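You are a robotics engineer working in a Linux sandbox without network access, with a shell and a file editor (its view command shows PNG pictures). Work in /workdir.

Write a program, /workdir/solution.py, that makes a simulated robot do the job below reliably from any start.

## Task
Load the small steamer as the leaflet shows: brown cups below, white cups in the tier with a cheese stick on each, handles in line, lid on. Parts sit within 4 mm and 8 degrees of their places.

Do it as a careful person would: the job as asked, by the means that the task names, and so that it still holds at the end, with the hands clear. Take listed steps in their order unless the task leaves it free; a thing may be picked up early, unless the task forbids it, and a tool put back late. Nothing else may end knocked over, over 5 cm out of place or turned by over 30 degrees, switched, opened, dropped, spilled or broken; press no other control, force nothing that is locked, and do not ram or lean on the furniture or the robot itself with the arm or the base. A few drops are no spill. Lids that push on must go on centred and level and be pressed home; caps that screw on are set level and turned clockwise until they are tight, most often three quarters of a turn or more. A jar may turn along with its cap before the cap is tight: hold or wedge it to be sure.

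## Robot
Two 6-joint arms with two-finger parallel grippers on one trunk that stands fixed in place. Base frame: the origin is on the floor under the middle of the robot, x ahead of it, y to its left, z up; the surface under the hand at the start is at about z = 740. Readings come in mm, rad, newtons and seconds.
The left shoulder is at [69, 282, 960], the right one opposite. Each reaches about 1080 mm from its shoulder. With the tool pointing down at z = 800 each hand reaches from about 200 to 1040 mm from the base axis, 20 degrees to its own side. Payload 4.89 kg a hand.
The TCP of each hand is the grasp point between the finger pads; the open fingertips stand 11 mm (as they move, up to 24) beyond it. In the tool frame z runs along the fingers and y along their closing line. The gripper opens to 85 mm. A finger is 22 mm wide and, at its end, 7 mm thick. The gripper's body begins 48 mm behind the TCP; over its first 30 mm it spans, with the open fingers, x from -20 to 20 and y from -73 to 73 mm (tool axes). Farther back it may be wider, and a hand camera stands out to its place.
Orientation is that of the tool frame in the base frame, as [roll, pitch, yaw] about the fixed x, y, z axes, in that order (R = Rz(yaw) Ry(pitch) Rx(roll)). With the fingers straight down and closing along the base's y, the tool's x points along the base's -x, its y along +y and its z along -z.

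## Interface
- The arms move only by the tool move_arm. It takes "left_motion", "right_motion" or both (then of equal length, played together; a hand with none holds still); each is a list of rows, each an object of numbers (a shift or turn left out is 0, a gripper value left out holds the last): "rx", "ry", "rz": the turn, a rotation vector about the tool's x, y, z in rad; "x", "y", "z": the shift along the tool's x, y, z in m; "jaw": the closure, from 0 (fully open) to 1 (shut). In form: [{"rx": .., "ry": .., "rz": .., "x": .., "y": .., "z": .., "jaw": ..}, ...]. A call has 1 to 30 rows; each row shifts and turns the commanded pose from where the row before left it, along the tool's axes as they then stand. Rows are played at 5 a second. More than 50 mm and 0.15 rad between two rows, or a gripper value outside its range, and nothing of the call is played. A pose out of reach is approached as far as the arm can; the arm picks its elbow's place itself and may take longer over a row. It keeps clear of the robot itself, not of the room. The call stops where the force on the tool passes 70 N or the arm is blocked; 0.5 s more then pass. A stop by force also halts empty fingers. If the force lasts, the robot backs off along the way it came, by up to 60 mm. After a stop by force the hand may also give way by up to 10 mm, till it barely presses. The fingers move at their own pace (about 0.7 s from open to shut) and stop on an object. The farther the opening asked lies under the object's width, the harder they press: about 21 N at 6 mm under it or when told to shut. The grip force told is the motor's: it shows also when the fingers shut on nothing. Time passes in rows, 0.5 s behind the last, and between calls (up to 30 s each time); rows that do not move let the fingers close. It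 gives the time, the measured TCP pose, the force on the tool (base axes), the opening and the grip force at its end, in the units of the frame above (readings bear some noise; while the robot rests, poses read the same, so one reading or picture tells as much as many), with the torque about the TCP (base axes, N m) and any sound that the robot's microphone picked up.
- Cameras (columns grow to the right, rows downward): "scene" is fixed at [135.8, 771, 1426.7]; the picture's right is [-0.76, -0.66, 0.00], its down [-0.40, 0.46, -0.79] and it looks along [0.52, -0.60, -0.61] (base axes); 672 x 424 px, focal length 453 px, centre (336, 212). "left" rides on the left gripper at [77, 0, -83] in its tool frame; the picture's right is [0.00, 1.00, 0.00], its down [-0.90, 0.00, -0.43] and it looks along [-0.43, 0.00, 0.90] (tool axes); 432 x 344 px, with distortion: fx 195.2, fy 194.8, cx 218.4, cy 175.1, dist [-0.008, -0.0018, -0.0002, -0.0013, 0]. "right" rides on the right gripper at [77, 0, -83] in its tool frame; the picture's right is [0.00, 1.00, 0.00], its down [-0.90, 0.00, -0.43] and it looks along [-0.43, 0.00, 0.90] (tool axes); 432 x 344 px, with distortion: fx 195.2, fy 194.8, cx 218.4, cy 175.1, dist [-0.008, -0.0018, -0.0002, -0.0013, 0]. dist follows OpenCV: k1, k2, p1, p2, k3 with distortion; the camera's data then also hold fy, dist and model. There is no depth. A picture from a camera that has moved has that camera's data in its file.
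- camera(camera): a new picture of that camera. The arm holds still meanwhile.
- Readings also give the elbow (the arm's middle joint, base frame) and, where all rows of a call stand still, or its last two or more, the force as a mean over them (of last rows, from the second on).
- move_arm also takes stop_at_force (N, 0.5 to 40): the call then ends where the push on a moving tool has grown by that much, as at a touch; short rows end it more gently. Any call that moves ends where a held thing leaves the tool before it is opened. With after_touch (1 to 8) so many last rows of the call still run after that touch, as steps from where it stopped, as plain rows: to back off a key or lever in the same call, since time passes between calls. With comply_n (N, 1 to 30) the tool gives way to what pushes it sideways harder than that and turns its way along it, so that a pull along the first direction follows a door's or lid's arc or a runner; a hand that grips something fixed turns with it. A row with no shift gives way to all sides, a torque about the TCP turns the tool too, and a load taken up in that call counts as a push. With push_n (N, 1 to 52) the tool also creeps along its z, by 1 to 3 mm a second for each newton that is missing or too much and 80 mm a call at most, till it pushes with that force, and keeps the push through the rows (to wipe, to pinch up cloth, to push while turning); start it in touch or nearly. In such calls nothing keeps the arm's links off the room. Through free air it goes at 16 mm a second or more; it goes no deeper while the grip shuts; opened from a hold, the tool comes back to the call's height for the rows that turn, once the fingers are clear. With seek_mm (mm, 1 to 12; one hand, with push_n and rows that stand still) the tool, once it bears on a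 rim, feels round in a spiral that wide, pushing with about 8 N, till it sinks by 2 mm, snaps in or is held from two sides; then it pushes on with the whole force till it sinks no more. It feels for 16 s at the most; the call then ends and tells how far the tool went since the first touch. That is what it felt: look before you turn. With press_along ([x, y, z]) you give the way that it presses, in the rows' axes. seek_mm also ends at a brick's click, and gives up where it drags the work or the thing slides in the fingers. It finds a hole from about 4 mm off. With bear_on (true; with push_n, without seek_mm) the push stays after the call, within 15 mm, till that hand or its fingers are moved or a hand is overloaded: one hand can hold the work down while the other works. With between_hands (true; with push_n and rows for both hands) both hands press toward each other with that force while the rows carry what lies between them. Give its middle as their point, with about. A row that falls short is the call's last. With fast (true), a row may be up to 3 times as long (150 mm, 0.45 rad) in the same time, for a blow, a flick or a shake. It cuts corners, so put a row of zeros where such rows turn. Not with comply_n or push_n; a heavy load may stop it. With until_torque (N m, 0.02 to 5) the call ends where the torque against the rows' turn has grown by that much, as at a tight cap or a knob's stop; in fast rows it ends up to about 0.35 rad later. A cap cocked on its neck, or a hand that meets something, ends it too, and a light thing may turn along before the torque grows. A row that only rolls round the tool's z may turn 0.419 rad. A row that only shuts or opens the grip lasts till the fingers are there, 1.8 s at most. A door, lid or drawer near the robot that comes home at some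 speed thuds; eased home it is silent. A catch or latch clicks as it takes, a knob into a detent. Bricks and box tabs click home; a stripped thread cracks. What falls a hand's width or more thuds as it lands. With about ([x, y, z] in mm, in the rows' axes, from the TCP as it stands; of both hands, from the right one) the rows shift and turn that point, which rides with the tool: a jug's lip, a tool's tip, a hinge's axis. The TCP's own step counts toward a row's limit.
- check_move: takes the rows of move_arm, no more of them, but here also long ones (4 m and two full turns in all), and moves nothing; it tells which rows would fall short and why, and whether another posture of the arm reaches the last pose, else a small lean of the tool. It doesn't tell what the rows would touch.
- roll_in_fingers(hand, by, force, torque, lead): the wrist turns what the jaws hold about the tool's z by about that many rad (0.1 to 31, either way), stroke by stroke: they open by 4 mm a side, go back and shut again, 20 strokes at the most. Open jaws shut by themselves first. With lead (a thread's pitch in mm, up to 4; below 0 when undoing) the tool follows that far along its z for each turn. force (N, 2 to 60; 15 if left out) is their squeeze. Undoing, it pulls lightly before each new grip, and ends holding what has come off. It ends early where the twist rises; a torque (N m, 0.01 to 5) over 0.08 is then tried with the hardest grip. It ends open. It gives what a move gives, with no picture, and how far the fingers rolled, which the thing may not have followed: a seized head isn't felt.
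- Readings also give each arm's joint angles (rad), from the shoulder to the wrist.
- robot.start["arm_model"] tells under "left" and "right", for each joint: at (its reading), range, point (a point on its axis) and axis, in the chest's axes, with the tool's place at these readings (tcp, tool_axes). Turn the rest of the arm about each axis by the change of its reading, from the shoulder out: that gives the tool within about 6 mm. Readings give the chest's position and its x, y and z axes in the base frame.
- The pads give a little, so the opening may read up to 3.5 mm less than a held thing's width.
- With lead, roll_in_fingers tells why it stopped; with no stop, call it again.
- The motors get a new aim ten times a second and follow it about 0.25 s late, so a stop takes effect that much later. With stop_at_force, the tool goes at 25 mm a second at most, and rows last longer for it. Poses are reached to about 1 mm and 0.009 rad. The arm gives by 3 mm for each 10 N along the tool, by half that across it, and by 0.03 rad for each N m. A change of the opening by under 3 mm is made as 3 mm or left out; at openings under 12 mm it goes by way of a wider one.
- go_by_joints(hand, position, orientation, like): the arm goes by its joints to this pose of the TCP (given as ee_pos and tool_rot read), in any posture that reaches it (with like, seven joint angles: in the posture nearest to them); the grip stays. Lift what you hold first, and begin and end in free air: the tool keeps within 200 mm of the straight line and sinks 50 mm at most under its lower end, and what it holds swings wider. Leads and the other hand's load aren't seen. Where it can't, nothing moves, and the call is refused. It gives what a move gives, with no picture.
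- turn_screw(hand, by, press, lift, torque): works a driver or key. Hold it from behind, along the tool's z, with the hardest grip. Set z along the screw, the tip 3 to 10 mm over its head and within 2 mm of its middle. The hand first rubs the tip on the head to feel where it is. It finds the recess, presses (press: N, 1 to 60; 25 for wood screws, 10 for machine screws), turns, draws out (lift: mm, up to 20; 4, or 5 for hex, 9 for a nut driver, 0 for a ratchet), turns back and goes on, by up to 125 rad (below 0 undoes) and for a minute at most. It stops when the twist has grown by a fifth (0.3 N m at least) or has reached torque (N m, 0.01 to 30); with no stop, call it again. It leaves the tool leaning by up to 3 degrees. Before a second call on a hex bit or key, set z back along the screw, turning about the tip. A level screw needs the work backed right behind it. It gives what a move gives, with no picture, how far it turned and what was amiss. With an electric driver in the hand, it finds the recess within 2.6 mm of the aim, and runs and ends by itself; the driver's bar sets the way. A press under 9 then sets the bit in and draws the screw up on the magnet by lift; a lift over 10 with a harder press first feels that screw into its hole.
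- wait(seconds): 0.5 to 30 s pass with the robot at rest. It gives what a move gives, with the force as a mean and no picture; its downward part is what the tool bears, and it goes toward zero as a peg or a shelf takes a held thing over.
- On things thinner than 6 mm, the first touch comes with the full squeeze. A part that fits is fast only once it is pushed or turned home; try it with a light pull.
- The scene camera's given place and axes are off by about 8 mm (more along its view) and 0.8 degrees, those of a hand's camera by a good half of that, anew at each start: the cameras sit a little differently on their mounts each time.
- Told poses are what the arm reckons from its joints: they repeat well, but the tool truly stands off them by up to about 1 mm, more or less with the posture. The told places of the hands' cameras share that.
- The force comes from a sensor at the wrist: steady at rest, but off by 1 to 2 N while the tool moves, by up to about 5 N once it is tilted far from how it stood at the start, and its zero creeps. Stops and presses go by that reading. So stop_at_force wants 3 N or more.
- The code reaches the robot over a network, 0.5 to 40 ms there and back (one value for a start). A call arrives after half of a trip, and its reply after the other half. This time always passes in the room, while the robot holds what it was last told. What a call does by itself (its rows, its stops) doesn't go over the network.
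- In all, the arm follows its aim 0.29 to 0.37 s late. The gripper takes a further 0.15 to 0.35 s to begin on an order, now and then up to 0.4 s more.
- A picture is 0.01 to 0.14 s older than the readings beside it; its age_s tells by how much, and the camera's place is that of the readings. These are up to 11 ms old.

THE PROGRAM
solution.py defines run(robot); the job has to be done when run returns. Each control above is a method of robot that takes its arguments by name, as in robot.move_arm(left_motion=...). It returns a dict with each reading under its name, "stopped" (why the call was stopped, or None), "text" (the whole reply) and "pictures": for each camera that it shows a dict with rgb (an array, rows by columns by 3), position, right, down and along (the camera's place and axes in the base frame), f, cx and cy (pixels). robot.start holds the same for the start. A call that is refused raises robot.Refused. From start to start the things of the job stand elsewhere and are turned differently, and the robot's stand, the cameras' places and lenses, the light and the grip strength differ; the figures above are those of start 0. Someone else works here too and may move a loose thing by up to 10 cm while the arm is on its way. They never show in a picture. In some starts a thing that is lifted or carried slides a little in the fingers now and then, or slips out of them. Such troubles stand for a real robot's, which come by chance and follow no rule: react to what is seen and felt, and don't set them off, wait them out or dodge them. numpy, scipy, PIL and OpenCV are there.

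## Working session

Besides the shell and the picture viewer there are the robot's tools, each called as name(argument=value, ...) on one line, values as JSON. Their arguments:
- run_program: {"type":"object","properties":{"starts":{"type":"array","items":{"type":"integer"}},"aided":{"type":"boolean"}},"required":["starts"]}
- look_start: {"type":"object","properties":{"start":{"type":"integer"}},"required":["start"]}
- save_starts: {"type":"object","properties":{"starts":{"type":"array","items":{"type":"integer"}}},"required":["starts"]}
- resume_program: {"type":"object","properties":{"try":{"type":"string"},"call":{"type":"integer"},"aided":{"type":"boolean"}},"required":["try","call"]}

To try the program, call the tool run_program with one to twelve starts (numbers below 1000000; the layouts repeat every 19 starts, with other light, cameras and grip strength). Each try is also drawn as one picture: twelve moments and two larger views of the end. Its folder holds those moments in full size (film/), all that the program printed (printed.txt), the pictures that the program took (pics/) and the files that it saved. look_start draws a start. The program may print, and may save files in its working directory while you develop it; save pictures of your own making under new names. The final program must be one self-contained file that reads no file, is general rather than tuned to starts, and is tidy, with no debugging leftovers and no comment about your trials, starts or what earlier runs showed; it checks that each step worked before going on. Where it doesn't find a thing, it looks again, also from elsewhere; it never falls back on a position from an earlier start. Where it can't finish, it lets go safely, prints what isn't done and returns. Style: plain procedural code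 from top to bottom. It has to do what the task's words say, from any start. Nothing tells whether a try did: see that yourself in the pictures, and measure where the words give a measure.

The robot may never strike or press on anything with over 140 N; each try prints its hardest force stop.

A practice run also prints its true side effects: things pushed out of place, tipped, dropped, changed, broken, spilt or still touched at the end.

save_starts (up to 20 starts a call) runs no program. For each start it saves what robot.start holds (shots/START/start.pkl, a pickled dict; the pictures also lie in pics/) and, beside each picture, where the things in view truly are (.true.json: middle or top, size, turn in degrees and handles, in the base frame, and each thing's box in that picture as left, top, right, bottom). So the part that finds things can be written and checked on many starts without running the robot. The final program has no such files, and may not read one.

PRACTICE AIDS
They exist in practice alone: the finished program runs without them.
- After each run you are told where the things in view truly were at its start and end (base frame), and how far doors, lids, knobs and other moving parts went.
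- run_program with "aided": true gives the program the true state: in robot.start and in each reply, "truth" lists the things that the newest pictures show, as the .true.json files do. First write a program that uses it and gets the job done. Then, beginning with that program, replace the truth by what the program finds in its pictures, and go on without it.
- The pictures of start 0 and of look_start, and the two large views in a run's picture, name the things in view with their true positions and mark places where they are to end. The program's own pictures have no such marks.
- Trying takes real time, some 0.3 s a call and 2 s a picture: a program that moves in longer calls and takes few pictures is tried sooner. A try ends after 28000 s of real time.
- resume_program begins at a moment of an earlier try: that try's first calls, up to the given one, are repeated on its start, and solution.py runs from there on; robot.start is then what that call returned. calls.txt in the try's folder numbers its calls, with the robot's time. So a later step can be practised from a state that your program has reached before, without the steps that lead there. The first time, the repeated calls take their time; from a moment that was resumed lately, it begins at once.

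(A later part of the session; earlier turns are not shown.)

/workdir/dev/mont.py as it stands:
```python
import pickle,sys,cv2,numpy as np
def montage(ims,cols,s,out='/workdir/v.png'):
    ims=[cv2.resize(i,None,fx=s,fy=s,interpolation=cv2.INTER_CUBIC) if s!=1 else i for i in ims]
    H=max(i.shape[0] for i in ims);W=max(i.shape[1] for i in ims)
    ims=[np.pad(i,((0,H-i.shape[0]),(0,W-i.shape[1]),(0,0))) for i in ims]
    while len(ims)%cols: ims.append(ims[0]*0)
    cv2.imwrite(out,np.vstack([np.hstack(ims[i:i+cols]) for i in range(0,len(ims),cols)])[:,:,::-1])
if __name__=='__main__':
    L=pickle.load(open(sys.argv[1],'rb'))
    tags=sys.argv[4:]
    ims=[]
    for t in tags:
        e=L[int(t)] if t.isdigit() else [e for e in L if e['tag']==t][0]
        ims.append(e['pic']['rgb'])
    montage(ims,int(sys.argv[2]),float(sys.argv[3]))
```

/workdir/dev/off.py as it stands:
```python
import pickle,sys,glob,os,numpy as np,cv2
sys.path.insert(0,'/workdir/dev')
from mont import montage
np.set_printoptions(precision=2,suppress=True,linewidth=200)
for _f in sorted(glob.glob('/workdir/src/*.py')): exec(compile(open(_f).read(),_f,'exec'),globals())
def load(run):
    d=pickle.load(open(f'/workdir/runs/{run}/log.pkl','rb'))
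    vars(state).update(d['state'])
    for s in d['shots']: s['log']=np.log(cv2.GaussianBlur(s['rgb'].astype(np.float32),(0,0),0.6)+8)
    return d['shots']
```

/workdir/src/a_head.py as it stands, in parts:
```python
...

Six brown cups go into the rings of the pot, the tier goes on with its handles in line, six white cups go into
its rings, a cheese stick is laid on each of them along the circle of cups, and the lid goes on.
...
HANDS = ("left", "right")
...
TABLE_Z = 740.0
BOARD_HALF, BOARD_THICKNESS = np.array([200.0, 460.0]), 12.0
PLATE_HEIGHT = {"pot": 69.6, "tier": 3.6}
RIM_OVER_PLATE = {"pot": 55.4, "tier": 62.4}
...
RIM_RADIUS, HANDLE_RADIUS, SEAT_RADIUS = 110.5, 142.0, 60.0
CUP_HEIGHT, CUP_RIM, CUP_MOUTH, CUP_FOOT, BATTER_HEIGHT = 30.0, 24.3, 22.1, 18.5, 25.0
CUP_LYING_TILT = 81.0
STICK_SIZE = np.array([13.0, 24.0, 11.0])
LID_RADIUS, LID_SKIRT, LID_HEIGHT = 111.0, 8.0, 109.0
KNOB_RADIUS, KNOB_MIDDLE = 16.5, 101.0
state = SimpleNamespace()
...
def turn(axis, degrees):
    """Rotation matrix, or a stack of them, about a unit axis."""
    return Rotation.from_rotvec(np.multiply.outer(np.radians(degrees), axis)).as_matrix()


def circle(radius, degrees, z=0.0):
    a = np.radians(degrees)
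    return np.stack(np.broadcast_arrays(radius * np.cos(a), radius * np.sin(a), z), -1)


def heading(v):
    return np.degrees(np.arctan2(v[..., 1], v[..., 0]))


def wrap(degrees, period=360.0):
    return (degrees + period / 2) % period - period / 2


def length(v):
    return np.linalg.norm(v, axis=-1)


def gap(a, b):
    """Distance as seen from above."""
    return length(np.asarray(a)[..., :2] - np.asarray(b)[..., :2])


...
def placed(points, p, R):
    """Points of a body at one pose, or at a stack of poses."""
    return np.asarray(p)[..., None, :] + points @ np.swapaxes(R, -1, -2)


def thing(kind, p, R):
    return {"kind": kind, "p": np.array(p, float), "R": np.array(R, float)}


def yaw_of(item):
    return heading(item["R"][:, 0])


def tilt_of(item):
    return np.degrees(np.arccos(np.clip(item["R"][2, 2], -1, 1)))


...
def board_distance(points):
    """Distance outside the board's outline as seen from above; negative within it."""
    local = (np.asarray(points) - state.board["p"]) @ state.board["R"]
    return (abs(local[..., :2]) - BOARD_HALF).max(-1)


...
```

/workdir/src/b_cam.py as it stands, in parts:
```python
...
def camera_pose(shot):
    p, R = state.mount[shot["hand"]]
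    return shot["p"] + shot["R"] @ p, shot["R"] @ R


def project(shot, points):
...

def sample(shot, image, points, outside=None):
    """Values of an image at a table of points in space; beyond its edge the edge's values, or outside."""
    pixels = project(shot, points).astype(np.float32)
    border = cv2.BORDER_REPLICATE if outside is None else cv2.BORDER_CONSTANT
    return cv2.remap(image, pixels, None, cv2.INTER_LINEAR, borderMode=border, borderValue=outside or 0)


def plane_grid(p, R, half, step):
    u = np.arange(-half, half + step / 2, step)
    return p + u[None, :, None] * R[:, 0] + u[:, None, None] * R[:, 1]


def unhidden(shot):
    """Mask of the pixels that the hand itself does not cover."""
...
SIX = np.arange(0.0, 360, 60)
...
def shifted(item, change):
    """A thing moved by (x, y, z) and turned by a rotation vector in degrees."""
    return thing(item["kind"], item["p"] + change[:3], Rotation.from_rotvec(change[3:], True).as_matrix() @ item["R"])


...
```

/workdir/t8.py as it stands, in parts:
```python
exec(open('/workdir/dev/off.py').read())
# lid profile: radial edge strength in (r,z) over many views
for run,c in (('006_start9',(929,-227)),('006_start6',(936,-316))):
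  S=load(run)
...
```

View /workdir/v.png

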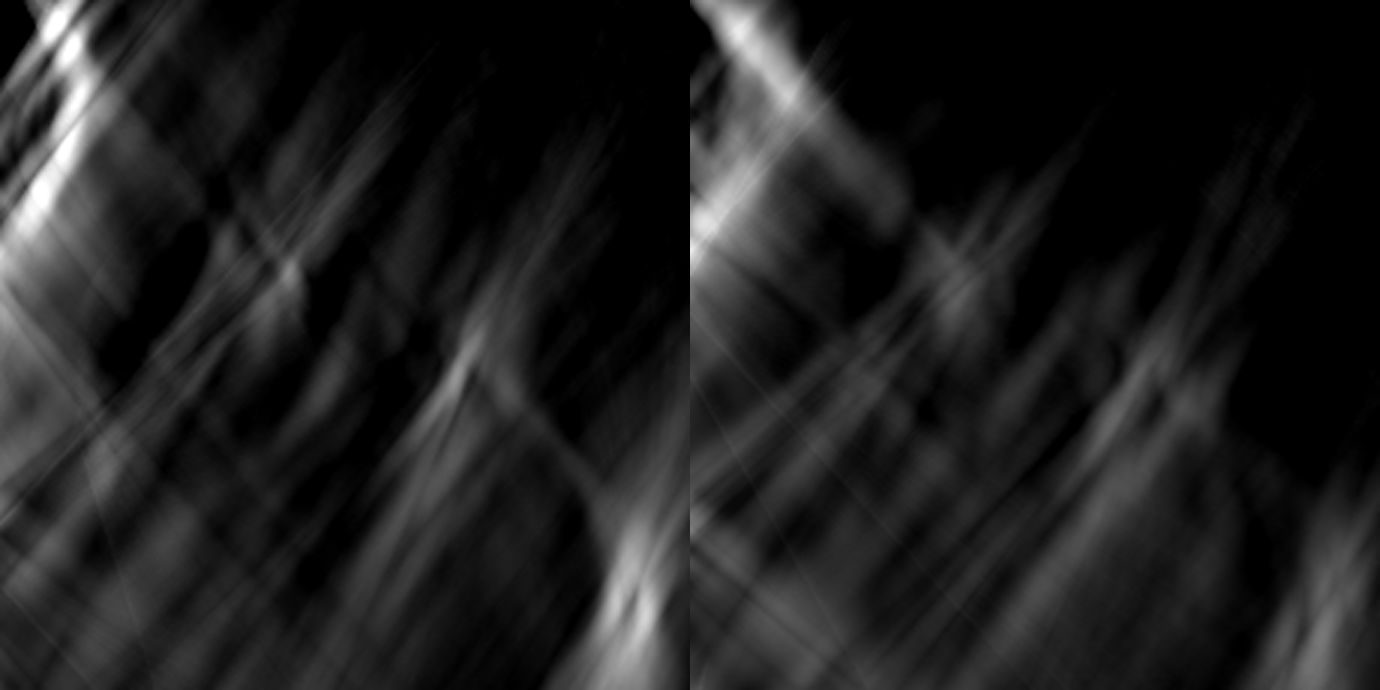

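```bash
cd /workdir && sed -i 's/np.array(\[200.0, 460.0\])/np.array([198.5, 460.0])/; s/^LID_RADIUS, LID_SKIRT, LID_HEIGHT = 111.0, 8.0, 109.0/LID_RADIUS, LID_SKIRT, LID_HEIGHT = 111.0, 10.0, 109.0\nLID_CIRCLES = ((LID_RADIUS, 11.5), (80.5, 51.5), (53.0, 69.5))/' src/a_head.py && cat > src/c_see.py <<'E'

# ---------------------------------------------------------------- colours and edges

def tints(log):
    """How much redder than green, and greener than blue, a picture or its samples are."""
    return log[..., :2] - log[..., 1:]


def ramp(value, none, full):
    return np.clip((value - none) / (full - none), 0, 1)


def likeness(shot, kind):
    """How much each pixel has the colour of a kind of thing, judged against the board's wood."""
    red, yellow = np.moveaxis(tints(shot["log"]) - state.wood[shot["hand"]], -1, 0)
    if kind == "brown cup":
        return ramp(red, 0.15, 0.35)
    if kind == "white cup":
        return np.minimum(ramp(yellow, -0.03, -0.13), ramp(red, -0.36, -0.28))
    return ramp(yellow - 1.2 * np.maximum(abs(red + 0.06) - 0.08, 0), 0.08, 0.34)


def big_things():
    return [item for item in state.things if item["kind"] in ("pot", "tier", "lid")]


def in_sight(shot, points, without=None):
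    """Which of a table of points are in the picture, and hidden neither by the hand nor by a steamer's wall."""
    eye = camera_pose(shot)[0]
    seen = sample(shot, unhidden(shot), points, 0) > 0.99
    for item in big_things():
        if item is not without:
            top = item["p"][2] + RIM_OVER_PLATE.get(item["kind"], 40)
            share = np.clip((top - points[..., 2:]) / (eye[2] - points[..., 2:]), 0, 1)
            within = gap(np.linspace(points, points + (eye - points) * share, 5), item["p"]) < RIM_RADIUS
            seen &= within.all(0) | ~within.any(0)
    return seen


def arcs(radius, z, count):
    """Short runs of three points around a circle, with their directions, and the runs' angles."""
    angles = (np.arange(3.0 * count) * 120 / count).reshape(count, 3)
    return circle(radius, angles, z), circle(1.0, angles + 90), angles[:, 1]


def edges(kind, eye):
    """Runs of three points along the edges that show from eye, and their directions, in the thing's own axes."""
    runs = []
    if kind == "stick":
        eye = eye - STICK_SIZE * Z / 2
        for along, a, b in ((X, Y, Z), (Y, Z, X), (Z, X, Y)):
            for faces in ([a, b], [a, -b], [-a, b], [-a, -b]):
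                middle = np.sum(faces, 0) * STICK_SIZE / 2
                if np.prod(np.array(faces) @ (eye - middle)) < 0:
                    points = middle + (np.outer([-0.3, 0, 0.3], along) + Z / 2) * STICK_SIZE
                    runs += [(points, np.tile(along, (3, 1)))] * (2 if along is Y else 1)
    elif kind == "lid":
        for radius, z in LID_CIRCLES:
            runs += zip(*arcs(radius, z, int(radius / 4))[:2])
    else:
        flare = (CUP_RIM - CUP_FOOT) / CUP_HEIGHT
        mouth, bottom = eye[2] > CUP_HEIGHT, eye[2] < 0
        for radius, z in ((CUP_RIM, CUP_HEIGHT), (CUP_MOUTH, CUP_HEIGHT), (CUP_FOOT, 0.0)):
            points, directions, angles = arcs(radius, z, 16)
            wall = circle(1.0, angles, -flare) @ eye > CUP_FOOT
            shows = {CUP_RIM: wall | mouth, CUP_MOUTH: np.full(16, mouth), CUP_FOOT: wall | bottom}[radius]
            runs += zip(points[shows], directions[shows])
        turning = (CUP_FOOT + flare * eye[2]) / length(eye[:2])
        if abs(turning) < 0.9:
            for angle in heading(eye) + np.degrees(np.arccos(turning)) * np.array([-1, 1]):
                z = np.linspace(3, CUP_HEIGHT - 5, 6).reshape(2, 3)
                runs += zip(circle(CUP_FOOT + flare * z, angle, z), np.tile(circle(flare, angle, 1.0), (2, 3, 1)))
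    return np.array([points for points, _ in runs]), np.array([directions for _, directions in runs])


def best_change(score, spreads, axes):
    """The shift and turn with the highest score, by sampling ever closer around the best ones so far.

    The six spreads are taken along the given axes. The score gets a stack of changes and a width that shrinks to 0.
    """
    draws = np.random.default_rng(0).uniform(-1.7, 1.7, (9, 160, 6))
    frame = np.kron(np.eye(2), axes)
    mean, scatter = np.zeros(6), np.diag(spreads) @ frame.T
    for number, draw in enumerate(draws):
        changes = mean + draw @ scatter
        elite = changes[np.argsort(-score(changes, 0.5 ** number))[:20]]
        mean = elite.mean(0)
        _, sizes, directions = np.linalg.svd(elite - mean, full_matrices=False)
        scatter = sizes[:, None] * directions / np.sqrt(len(elite)) * 1.25
    return mean


def fit_edges(shot, item, spreads, axes=np.eye(3), seen=None):
    """A cup, a stick or the lid moved onto the picture's edges, and the share of its edges that is borne out."""
    p, R = item["p"], item["R"]
    points, directions = edges(item["kind"], (camera_pose(shot)[0] - p) @ R)
    shows = (seen or in_sight)(shot, placed(points, p, R)).all(1)
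    if shows.mean() < 0.4:
        return item, 0.0
    points, ahead = points[shows].reshape(-1, 3), (points + directions)[shows].reshape(-1, 3)
    if item["kind"] == "stick":
        image = np.dstack([likeness(shot, "stick")] * 2) * 0.25
    else:
        image = np.dstack([shot["log"].mean(-1), tints(shot["log"]) * 1.5])
    blur = max(spreads[:3]) * shot["focal"][0] / length(camera_pose(shot)[0] - p) / 4
    weight = np.divide(0.004, np.square(spreads), out=np.zeros(6), where=np.array(spreads) > 0)

    def score(changes, width):
        poses = p + changes[:, :3], Rotation.from_rotvec(changes[:, 3:], True).as_matrix() @ R
        pixels = project(shot, placed(points, *poses))
        along = project(shot, placed(ahead, *poses)) - pixels
        across = along[..., ::-1] * [1, -1] / length(along)[..., None] * (0.7 + blur * width)
        step = pixel_values(image, pixels + across) - pixel_values(image, pixels - across)
        strength = np.tanh(length(step.reshape(len(changes), -1, 3, step.shape[-1]).mean(2)) / 0.25).mean(1)
        return strength - np.square(changes @ np.kron(np.eye(2), axes)) @ weight

    change = best_change(score, spreads, axes)
    return shifted(item, change), score(change[None], 0)[0]


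# ---------------------------------------------------------------- finding things

def fit_board(shots, guess):
    """The board's pose from its outline: wood within, the green table around it."""
    ends = BOARD_HALF * np.array([[1, 1], [-1, 1], [-1, -1], [1, -1], [1, 1]])
    border = np.vstack([np.linspace(a, b, int(length(b - a) / 25))[1:-1] for a, b in zip(ends, ends[1:])])
    outward = np.sign(border) * (abs(border) == BOARD_HALF)
    reds = [(np.clip(tints(shot["log"])[..., 0], -0.25, 0.15), unhidden(shot)) for shot in shots]

    def score(changes, width):
        poses = guess["p"] + changes[:, :3], Rotation.from_rotvec(changes[:, 3:], True).as_matrix() @ guess["R"]
        sides = [placed(np.pad(border + side * (3 + 40 * width) * outward, ((0, 0), (0, 1))), *poses) for side in (-1, 1)]
        total = 0
        for shot, (red, mask) in zip(shots, reds):
            inner, outer = (sample(shot, np.dstack([red, mask]), points, 0) for points in sides)
            total = total + ((inner[..., 0] - outer[..., 0]) * inner[..., 1] * outer[..., 1]).sum(1)
        return total

    return shifted(guess, best_change(score, [50, 50, 0, 0, 0, 4], np.eye(3)))


def wood_tint(shots):
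    spots = placed(np.array([(x, y, 0) for x in np.linspace(-0.9, 0.9, 15) for y in np.linspace(-0.9, 0.9, 35)])
                   * np.append(BOARD_HALF, 0), state.board["p"], state.board["R"])
    spots = spots[np.all([gap(spots, item["p"]) > HANDLE_RADIUS for item in big_things()], 0)][None]
    return np.median(np.vstack([tints(sample(shot, shot["log"], spots))[in_sight(shot, spots)] for shot in shots]), 0)


def floor_under(point):
    """Height of what a small thing stands on there: the top plate of the steamer, the board or the table."""
    plates = [item["p"][2] for item in big_things() if item["kind"] != "lid" and gap(point, item["p"]) < RIM_RADIUS]
    return max(plates + [state.board["p"][2] if board_distance(point) < 0 else state.table])


def middle_of(item):
    return item["p"] + item["R"][:, 2] * (STICK_SIZE[2] if item["kind"] == "stick" else CUP_HEIGHT) / 2


def resting(kind, place, yaw, tilt=0.0):
    """A cup or a stick at rest with its middle over a place."""
    R = turn(Z, yaw) @ turn(Y, tilt)
    p = np.array([*place[:2], floor_under(place) + (CUP_FOOT * np.sin(np.radians(tilt)))])
    p[:2] -= R[:2, 2] * CUP_HEIGHT / 2
    return thing(kind, p, R)


def colour_share(shot, item):
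    """How much of a thing's middle has its colour."""
    if item["kind"] == "stick":
        points = np.array([(x, y, 8) for x in (-3, 3) for y in (-8, 0, 8)])
    else:
        points = circle(np.array([[6.0], [14.0]]), SIX, 22 if tilt_of(item) < 45 else 15).reshape(-1, 3)
    return sample(shot, likeness(shot, item["kind"]), placed(points, item["p"], item["R"])[None]).mean()


def coloured_places(shot, kind, around, half):
    """Middles of the patches on and beside the board that have the colour and the size of a kind of thing."""
    step, (height, radius) = 2.0, ((8, 6) if kind == "stick" else (24, 18))
    grid = plane_grid(np.array([*around[:2], state.board["p"][2] + height]), np.eye(3), half, step)
    grid = grid.astype(np.float32)
    free = in_sight(shot, grid) & (board_distance(grid) < 60)
    for item in big_things():
        free &= gap(grid, item["p"]) > RIM_RADIUS + 3
    disc = cv2.getStructuringElement(cv2.MORPH_ELLIPSE, (radius + 1, radius + 1)).astype(np.float32)
    share = cv2.filter2D(sample(shot, likeness(shot, kind), grid) * free, -1, disc / disc.sum())
    places = []
    while share.max() > 0.5 and len(places) < 15:
        patch = (gap(grid, grid[np.unravel_index(share.argmax(), share.shape)]) < 2.5 * radius) * share
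        weight = np.maximum(patch - 0.8 * patch.max(), 0)
        places.append(np.tensordot(weight, grid, 2) / weight.sum())
        share[gap(grid, places[-1]) < 2 * radius + 4] = 0
    return places


def identify(shot, kind, place):
    """The thing of a kind that best explains the picture at a place, and how well it does."""
    if kind == "stick":
        fits = [fit_edges(shot, resting(kind, place, yaw), [2, 2, 0, 0, 0, 25]) for yaw in (0, 60, 120)]
    else:
        fits = [fit_edges(shot, resting(kind, place, 0), [4, 4, 0, 0, 0, 0])]
        fits += [fit_edges(shot, resting(kind, place, yaw, CUP_LYING_TILT), [5, 5, 0, 0, 0, 15])
                 for yaw in np.arange(0, 360, 45)]
    return fits
E
python - <<'E'
import re
s=open('/workdir/src/b_cam.py').read()
s=s.replace('''def sample(shot, image, points, outside=None):
    """Values of an image at a table of points in space; beyond its edge the edge's values, or outside."""
    pixels = project(shot, points).astype(np.float32)
    border = cv2.BORDER_REPLICATE if outside is None else cv2.BORDER_CONSTANT
    return cv2.remap(image, pixels, None, cv2.INTER_LINEAR, borderMode=border, borderValue=outside or 0)
''','''def pixel_values(image, pixels, outside=None):
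    """Values of an image at a table of pixels; beyond its edge the edge's values, or outside."""
    border = cv2.BORDER_REPLICATE if outside is None else cv2.BORDER_CONSTANT
    return cv2.remap(image, pixels.astype(np.float32), None, cv2.INTER_LINEAR, borderMode=border, borderValue=outside)


def sample(shot, image, points, outside=None):
    return pixel_values(image, project(shot, points), outside)
''')
open('/workdir/src/b_cam.py','w').write(s)
E
cat > t9.py <<'E'
exec(open('/workdir/dev/off.py').read())
import time
def draw(im,s,it,col,sc=1):
    P,_=edges(it['kind'],(camera_pose(s)[0]-it['p'])@it['R'])
    for run in project(s,placed(P,it['p'],it['R'])):
        cv2.polylines(im,[np.round(((run+.5)*sc-.5)*16).astype(np.int32)],False,col,1,cv2.LINE_AA,4)
ims=[]
for run,c in (('006_start9',(929,-227)),('006_start6',(936,-316))):
  S=load(run)
  state.things.append(thing('lid',[*c,752],np.eye(3)))
  t=time.time()
  state.board=fit_board(S[:4],thing('board',[state.things[0]['p'][0]-10,state.things[0]['p'][1]+50,752],turn(Z,3)));print(state.board['p']-state.things[0]['p'],yaw_of(state.board),time.time()-t)
  state.wood={h:wood_tint([s for s in S[:4] if s['hand']==h]) for h in HANDS};print(state.wood)
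  T=[t for s in S for t in s['truth'] if 'steamer' not in t['name']]
  for s in S[:4]:
    im=cv2.resize(s['rgb'],None,fx=1.5,fy=1.5)
    for k in ('brown cup','white cup','stick'):
      t=time.time()
      for pl in coloured_places(s,k,camera_pose(s)[0],400):
        f=identify(s,k,pl); it,sc=max(f,key=lambda a:a[1])
        tr=min(T,key=lambda t:gap(t['centre'],middle_of(it)))
        print(run[-1],s['id'],k,pl[:2].round(),'up %.2f other %.2f'%(f[0][1],max(a[1] for a in f[1:])),'col %.2f'%colour_share(s,it),round(tilt_of(it)),(middle_of(it)-tr['centre'])[:2].round(1) if gap(middle_of(it),tr['centre'])<20 else '', round(wrap(yaw_of(it)-tr['yaw'],180)) if k=='stick' else '')
        draw(im,s,it,(255,0,255) if sc>.3 else (0,0,255),1.5)
      print(time.time()-t)
    ims.append(im)
montage(ims,3,1)
E
python t9.py
```

```text
[-67.3   -3.08 -69.07] 0.21218418915107212 0.06144356727600098
{'left': array([0.11, 0.22], dtype=float32), 'right': array([0.13, 0.23], dtype=float32)}
9 0 brown cup [781. 484.] up 0.88 other 0.77 col 1.00 0  
9 0 brown cup [784. 322.] up 0.86 other 0.78 col 1.00 0 [ 2.2 -1.3] 
9 0 brown cup [702. 484.] up 0.90 other 0.76 col 1.00 0 [-0.3 -0.7] 
9 0 brown cup [682. 402.] up 0.86 other 0.74 col 0.45 0 [-0.1 -0.9] 
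1.0684442520141602
9 0 white cup [1088.  165.] up 0.32 other 0.47 col 0.84 81  
9 0 white cup [1088.  226.] up 0.29 other 0.37 col 0.90 81  
9 0 white cup [620. 452.] up 0.12 other 0.25 col 1.00 81  
9 0 white cup [1096.  452.] up 0.19 other 0.35 col 1.00 81  
9 0 white cup [619. 515.] up 0.14 other 0.28 col 1.00 81  
9 0 white cup [1096.  506.] up 0.27 other 0.32 col 0.48 81  
9 0 white cup [620. 568.] up 0.20 other 0.42 col 1.00 81  
9 0 white cup [1103.  392.] up 0.19 other 0.47 col 1.00 81  
9 0 white cup [627. 407.] up 0.20 other 0.35 col 0.20 81  
9 0 white cup [702. 277.] up 0.84 other 0.79 col 0.91 0 [2.5 0.5] 
9 0 white cup [1075.  265.] up 0.45 other 0.54 col 0.33 81  
9 0 white cup [906. 541.] up 0.40 other 0.77 col 0.50 81  
9 0 white cup [1037.  152.] up 0.33 other 0.53 col 0.68 81  
9 0 white cup [1107.  128.] up 0.21 other 0.53 col 1.00 81  
9 0 white cup [1058.  195.] up 0.26 other 0.38 col 0.18 81  
3.1879494190216064
9 0 stick [726. 204.] up 0.48 other 0.73 col 1.00 0 [ 2.9 -0.2] 2
9 0 stick [757.  93.] up 0.43 other 0.50 col 0.95 0 [-5.5 13.9] -80
9 0 stick [763. 174.] up 0.38 other 0.74 col 1.00 0 [ 2.1 -0.4] 0
0.2157738208770752
9 1 brown cup [779. 324.] up 0.85 other 0.65 col 1.00 0 [-1.6 -0.3] 
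9 1 brown cup [778. 481.] up 0.87 other 0.74 col 1.00 0  
9 1 brown cup [703. 276.] up 0.83 other 0.70 col 1.00 0 [-2.  -1.5] 
9 1 brown cup [683. 396.] up 0.83 other 0.72 col 1.00 0 [-2.7 -1.5] 
9 1 brown cup [765.  76.] up 0.92 other 0.75 col 0.88 0 [-1.2 -1.5] 
1.2213215827941895
9 1 white cup [ 782. -173.] up 0.59 other 0.53 col 1.00 0 [1.4 1.3] 
9 1 white cup [ 704. -171.] up 0.58 other 0.51 col 1.00 0 [1.6 0.6] 
9 1 white cup [1088.  228.] up 0.34 other 0.40 col 0.87 81  
9 1 white cup [1089.  284.] up 0.36 other 0.46 col 0.54 81  
9 1 white cup [1096.  491.] up 0.52 other 0.63 col 1.00 81  
9 1 white cup [871. 531.] up 0.37 other 0.50 col 0.74 81  
9 1 white cup [630. 385.] up 0.24 other 0.41 col 0.51 81  
9 1 white cup [990. 258.] up 0.43 other 0.83 col 0.48 81  
9 1 white cup [648.  63.] up 0.19 other 0.46 col 0.79 81  
9 1 white cup [631. 323.] up 0.19 other 0.55 col 0.34 81  
9 1 white cup [1106.  191.] up 0.19 other 0.48 col 1.00 81  
9 1 white cup [1031.  246.] up 0.45 other 0.73 col 0.27 81  
9 1 white cup [632. 266.] up 0.17 other 0.29 col 0.16 81  
9 1 white cup [650. -38.] up 0.19 other 0.51 col 0.50 81  
9 1 white cup [641. 142.] up 0.19 other 0.53 col 0.41 81  
2.9583051204681396
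9 1 stick [ 668. -112.] up 0.56 other 0.61 col 1.00 0  -8
9 1 stick [779. -95.] up 0.44 other 0.67 col 1.00 0 [ 0.9 -1.4] -1
9 1 stick [723. 201.] up 0.40 other 0.60 col 1.00 0 [ 0.2 -1.6] -11
9 1 stick [780.  -4.] up 0.63 other 0.65 col 0.99 0 [ 0.9 -1.3] 0
9 1 stick [759. 171.] up 0.62 other 0.65 col 1.00 0 [-1.1 -1.1] 1
9 1 stick [675.  -3.] up 0.58 other 0.55 col 0.98 0  29
0.32243990898132324
0.10036563873291016
9 2 white cup [ 668. -343.] up 0.36 other 0.49 col 1.00 81 [-3.  -2.1] 
9 2 white cup [ 767. -335.] up 0.62 other 0.43 col 1.00 0  
9 2 white cup [ 768. -247.] up 0.62 other 0.57 col 1.00 0  
9 2 white cup [ 700. -243.] up 0.64 other 0.55 col 1.00 0 [ 1.6 -0.1] 
9 2 white cup [ 700. -162.] up 0.60 other 0.52 col 1.00 0 [ 0.6 -0.3] 
9 2 white cup [ 779. -162.] up 0.61 other 0.53 col 1.00 0 [0.6 0.1] 
9 2 white cup [ 621. -129.] up 0.29 other 0.36 col 1.00 81  
9 2 white cup [ 624. -318.] up 0.10 other 0.24 col 0.82 81  
9 2 white cup [621. -66.] up 0.15 other 0.30 col 1.00 81  
9 2 white cup [ 623. -220.] up 0.10 other 0.24 col 1.00 81  
9 2 white cup [ 623. -269.] up 0.09 other 0.23 col 1.00 81  
9 2 white cup [ 622. -174.] up 0.22 other 0.31 col 1.00 81  
9 2 white cup [ 627. -373.] up 0.09 other 0.28 col 0.79 81  
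9 2 white cup [ 627. -423.] up 0.11 other 0.31 col 0.74 81  
9 2 white cup [1000. -425.] up 0.04 other 0.17 col 0.46 81  
3.6190266609191895
9 2 stick [ 665. -111.] up 0.46 other 0.71 col 0.99 0  -3
9 2 stick [777. -95.] up 0.48 other 0.71 col 1.00 0 [-0.4  2.9] -2
9 2 stick [774. -14.] up 0.22 other 0.27 col 0.67 0 [-2.4 -6.4] 70
0.21050333976745605
9 3 brown cup [760.  82.] up 0.94 other 0.82 col 1.00 0 [-1.8  1.6] 
0.3370018005371094
9 3 white cup [ 683. -348.] up 0.67 other 0.52 col 1.00 0 [ 0.7 -0.4] 
9 3 white cup [ 769. -343.] up 0.65 other 0.54 col 1.00 0  
9 3 white cup [ 769. -254.] up 0.70 other 0.55 col 1.00 0  
9 3 white cup [ 701. -250.] up 0.74 other 0.56 col 1.00 0 [1.  1.7] 
9 3 white cup [ 701. -168.] up 0.69 other 0.42 col 1.00 0 [0.7 1.8] 
9 3 white cup [ 780. -168.] up 0.59 other 0.44 col 1.00 0 [-0.2  2.4] 
9 3 white cup [621. 101.] up 0.16 other 0.42 col 1.00 81  
9 3 white cup [622. -74.] up 0.12 other 0.26 col 1.00 81  
9 3 white cup [621.  26.] up 0.08 other 0.27 col 1.00 81  
9 3 white cup [621. 158.] up 0.10 other 0.32 col 1.00 81  
9 3 white cup [620. -24.] up 0.07 other 0.26 col 1.00 81  
9 3 white cup [ 630. -133.] up 0.15 other 0.35 col 0.51 81  
9 3 white cup [ 644. -186.] up 0.16 other 0.56 col 0.75 81  
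9 3 white cup [1062. -424.] up 0.26 other 0.43 col 0.85 81  
9 3 white cup [641.  63.] up 0.20 other 0.61 col 0.53 81  
3.573596715927124
9 3 stick [758. 172.] up 0.72 other 0.72 col 1.00 0 [-2.6  1.6] 1
9 3 stick [721. 203.] up 0.14 other 0.52 col 1.00 0 [-1.7  2. ] -34
9 3 stick [779.  -5.] up 0.49 other 0.72 col 1.00 0 [-0.6  0.3] 1
9 3 stick [673.  -3.] up 0.73 other 0.72 col 1.00 0  28
9 3 stick [777. -96.] up 0.43 other 0.65 col 1.00 0 [-0.9 -0.3] 2
9 3 stick [ 666. -112.] up 0.44 other 0.58 col 0.98 0  -8
9 3 stick [751.  63.] up 0.29 other 0.29 col 0.46 0 [-10.2  -9.6] 19
9 3 stick [763. 157.] up 0.21 other 0.27 col 0.67 0 [  3.4 -11.4] 3
9 3 stick [733. 214.] up 0.32 other 0.30 col 0.73 0 [6.4 7.7] 82
9 3 stick [756. 188.] up 0.33 other 0.30 col 0.55 0 [-6.7 15.9] -29
0.45102572441101074
[ 32.36   1.18 -70.21] -0.302785688195129 0.05503702163696289
{'left': array([0.19, 0.28], dtype=float32), 'right': array([0.15, 0.28], dtype=float32)}
6 0 brown cup [731. 385.] up 0.87 other 0.67 col 0.98 0  
6 0 brown cup [733. 219.] up 0.82 other 0.71 col 0.90 0 [ 0.8 -0.4] 
6 0 brown cup [735. 302.] up 0.86 other 0.71 col 0.89 0 [0.4 0.6] 
0.830371618270874
6 0 white cup [1059.   21.] up 0.19 other 0.43 col 1.00 81  
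6 0 white cup [1107.   39.] up 0.36 other 0.50 col 1.00 81  
6 0 white cup [1044.   71.] up 0.24 other 0.25 col 1.00 81  
6 0 white cup [1094.   98.] up 0.21 other 0.40 col 1.00 81  
6 0 white cup [1059.  134.] up 0.25 other 0.27 col 1.00 81  
6 0 white cup [1108.  147.] up 0.39 other 0.62 col 1.00 81  
6 0 white cup [1112.  316.] up 0.21 other 0.27 col 0.88 81  
6 0 white cup [1067.  177.] up 0.36 other 0.65 col 1.00 81  
6 0 white cup [1107.    1.] up 0.32 other 0.39 col 1.00 81  
6 0 white cup [1016.   35.] up 0.33 other 0.35 col 0.96 81  
6 0 white cup [1117.  363.] up 0.19 other 0.25 col 0.77 81  
6 0 white cup [1026.  109.] up 0.17 other 0.34 col 0.39 81  
6 0 white cup [844. 448.] up 0.28 other 0.67 col 0.55 81  
6 0 white cup [702. 455.] up 0.24 other 0.34 col 0.54 81  
3.299882411956787
6 0 stick [690. 146.] up 0.51 other 0.42 col 1.00 0 [ -1.6 -10.2] 1
0.12704229354858398
6 1 brown cup [729. 306.] up 0.84 other 0.69 col 1.00 0 [-0.3  2.2] 
6 1 brown cup [729. 226.] up 0.88 other 0.85 col 1.00 0 [-0.4 -0. ] 
6 1 brown cup [729. 385.] up 0.88 other 0.67 col 1.00 0  
6 1 brown cup [662. 305.] up 0.54 other 0.65 col 1.00 81 [-6.4  2.5] 
6 1 brown cup [662. 226.] up 0.46 other 0.68 col 1.00 81 [-4.5  3.3] 
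1.2285139560699463
6 1 white cup [1107.   -1.] up 0.31 other 0.49 col 1.00 81  
6 1 white cup [1077.   50.] up 0.38 other 0.35 col 1.00 0  
6 1 white cup [1113.   78.] up 0.24 other 0.46 col 1.00 81  
6 1 white cup [1054.   96.] up 0.18 other 0.28 col 1.00 81  
6 1 white cup [1093.  140.] up 0.37 other 0.36 col 1.00 0  
6 1 white cup [1103.  187.] up 0.28 other 0.47 col 1.00 81  
6 1 white cup [ 713. -187.] up 0.61 other 0.58 col 1.00 0 [3.5 0.7] 
6 1 white cup [1033.   59.] up 0.28 other 0.43 col 0.98 81  
6 1 white cup [1120.   38.] up 0.37 other 0.42 col 1.00 81  
6 1 white cup [1059.  165.] up 0.25 other 0.32 col 0.98 81  
6 1 white cup [1117.  340.] up 0.25 other 0.60 col 0.79 81  
6 1 white cup [838. 454.] up 0.43 other 0.52 col 0.51 81  
6 1 white cup [1065.  207.] up 0.13 other 0.45 col 1.00 81  
6 1 white cup [1066.    9.] up 0.21 other 0.50 col 1.00 81  
6 1 white cup [1034.  132.] up 0.17 other 0.30 col 0.34 81  
3.2758872509002686
6 1 stick [ 732. -240.] up 0.36 other 0.60 col 1.00 0  19
6 1 stick [733. -25.] up 0.44 other 0.64 col 1.00 0 [ 1.4 -0.7] 4
6 1 stick [690. 147.] up 0.41 other 0.49 col 1.00 0 [-0.8  1.8] 2
6 1 stick [653. 155.] up 0.31 other 0.32 col 0.67 0 [ 3.6 -6.8] -4
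0.23732304573059082
0.09483981132507324
6 2 white cup [ 669. -431.] up 0.56 other 0.43 col 1.00 0 [ 1.6 -5.1] 
6 2 white cup [ 730. -427.] up 0.47 other 0.40 col 1.00 0  
6 2 white cup [ 729. -346.] up 0.49 other 0.38 col 1.00 0 [ 2.8 -0.2] 
6 2 white cup [ 710. -178.] up 0.52 other 0.55 col 1.00 81 [-9.4 -0.6] 
6 2 white cup [1115. -509.] up 0.47 other 0.58 col 0.87 81  
6 2 white cup [ 690. -506.] up 0.16 other 0.34 col 0.50 81  
1.5038237571716309
6 2 stick [ 728. -240.] up 0.55 other 0.66 col 1.00 0  22
6 2 stick [729. -26.] up 0.37 other 0.63 col 1.00 0 [-3.5  1.7] 7
6 2 stick [ 788. -323.] up 0.42 other 0.64 col 1.00 0 [0.1 0.9] 2
0.1931159496307373
6 3 brown cup [726. 226.] up 0.85 other 0.72 col 1.00 0 [-3.9  2.8] 
6 3 brown cup [660. 224.] up 0.46 other 0.72 col 0.99 81 [-4.5  5.1] 
0.5657796859741211
6 3 white cup [ 733. -349.] up 0.62 other 0.52 col 1.00 0 [2.6 4. ] 
6 3 white cup [1111.  -14.] up 0.32 other 0.47 col 1.00 81  
6 3 white cup [1112.   48.] up 0.36 other 0.58 col 1.00 81  
6 3 white cup [1101.  110.] up 0.31 other 0.49 col 1.00 81  
6 3 white cup [1080.  158.] up 0.24 other 0.41 col 1.00 81  
6 3 white cup [1120.  159.] up 0.36 other 0.47 col 1.00 81  
6 3 white cup [ 713. -181.] up 0.63 other 0.46 col 1.00 0 [0.9 2.9] 
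6 3 white cup [1072.  200.] up 0.21 other 0.38 col 1.00 81  
6 3 white cup [1053.  130.] up 0.25 other 0.41 col 1.00 81  
1.8282523155212402
6 3 stick [ 791. -322.] up 0.51 other 0.63 col 1.00 0 [3.4 0.8] 1
6 3 stick [687. 144.] up 0.34 other 0.38 col 0.93 0 [-5.7  1.1] 12
6 3 stick [732. -25.] up 0.51 other 0.58 col 1.00 0 [-0.   0.4] 6
6 3 stick [ 732. -239.] up 0.39 other 0.64 col 1.00 0  22
6 3 stick [694. 130.] up 0.05 other 0.29 col 0.00 0  24
6 3 stick [677. 157.] up 0.35 other 0.35 col 0.98 0 [-6.  11.3] 36
0.29904937744140625
```

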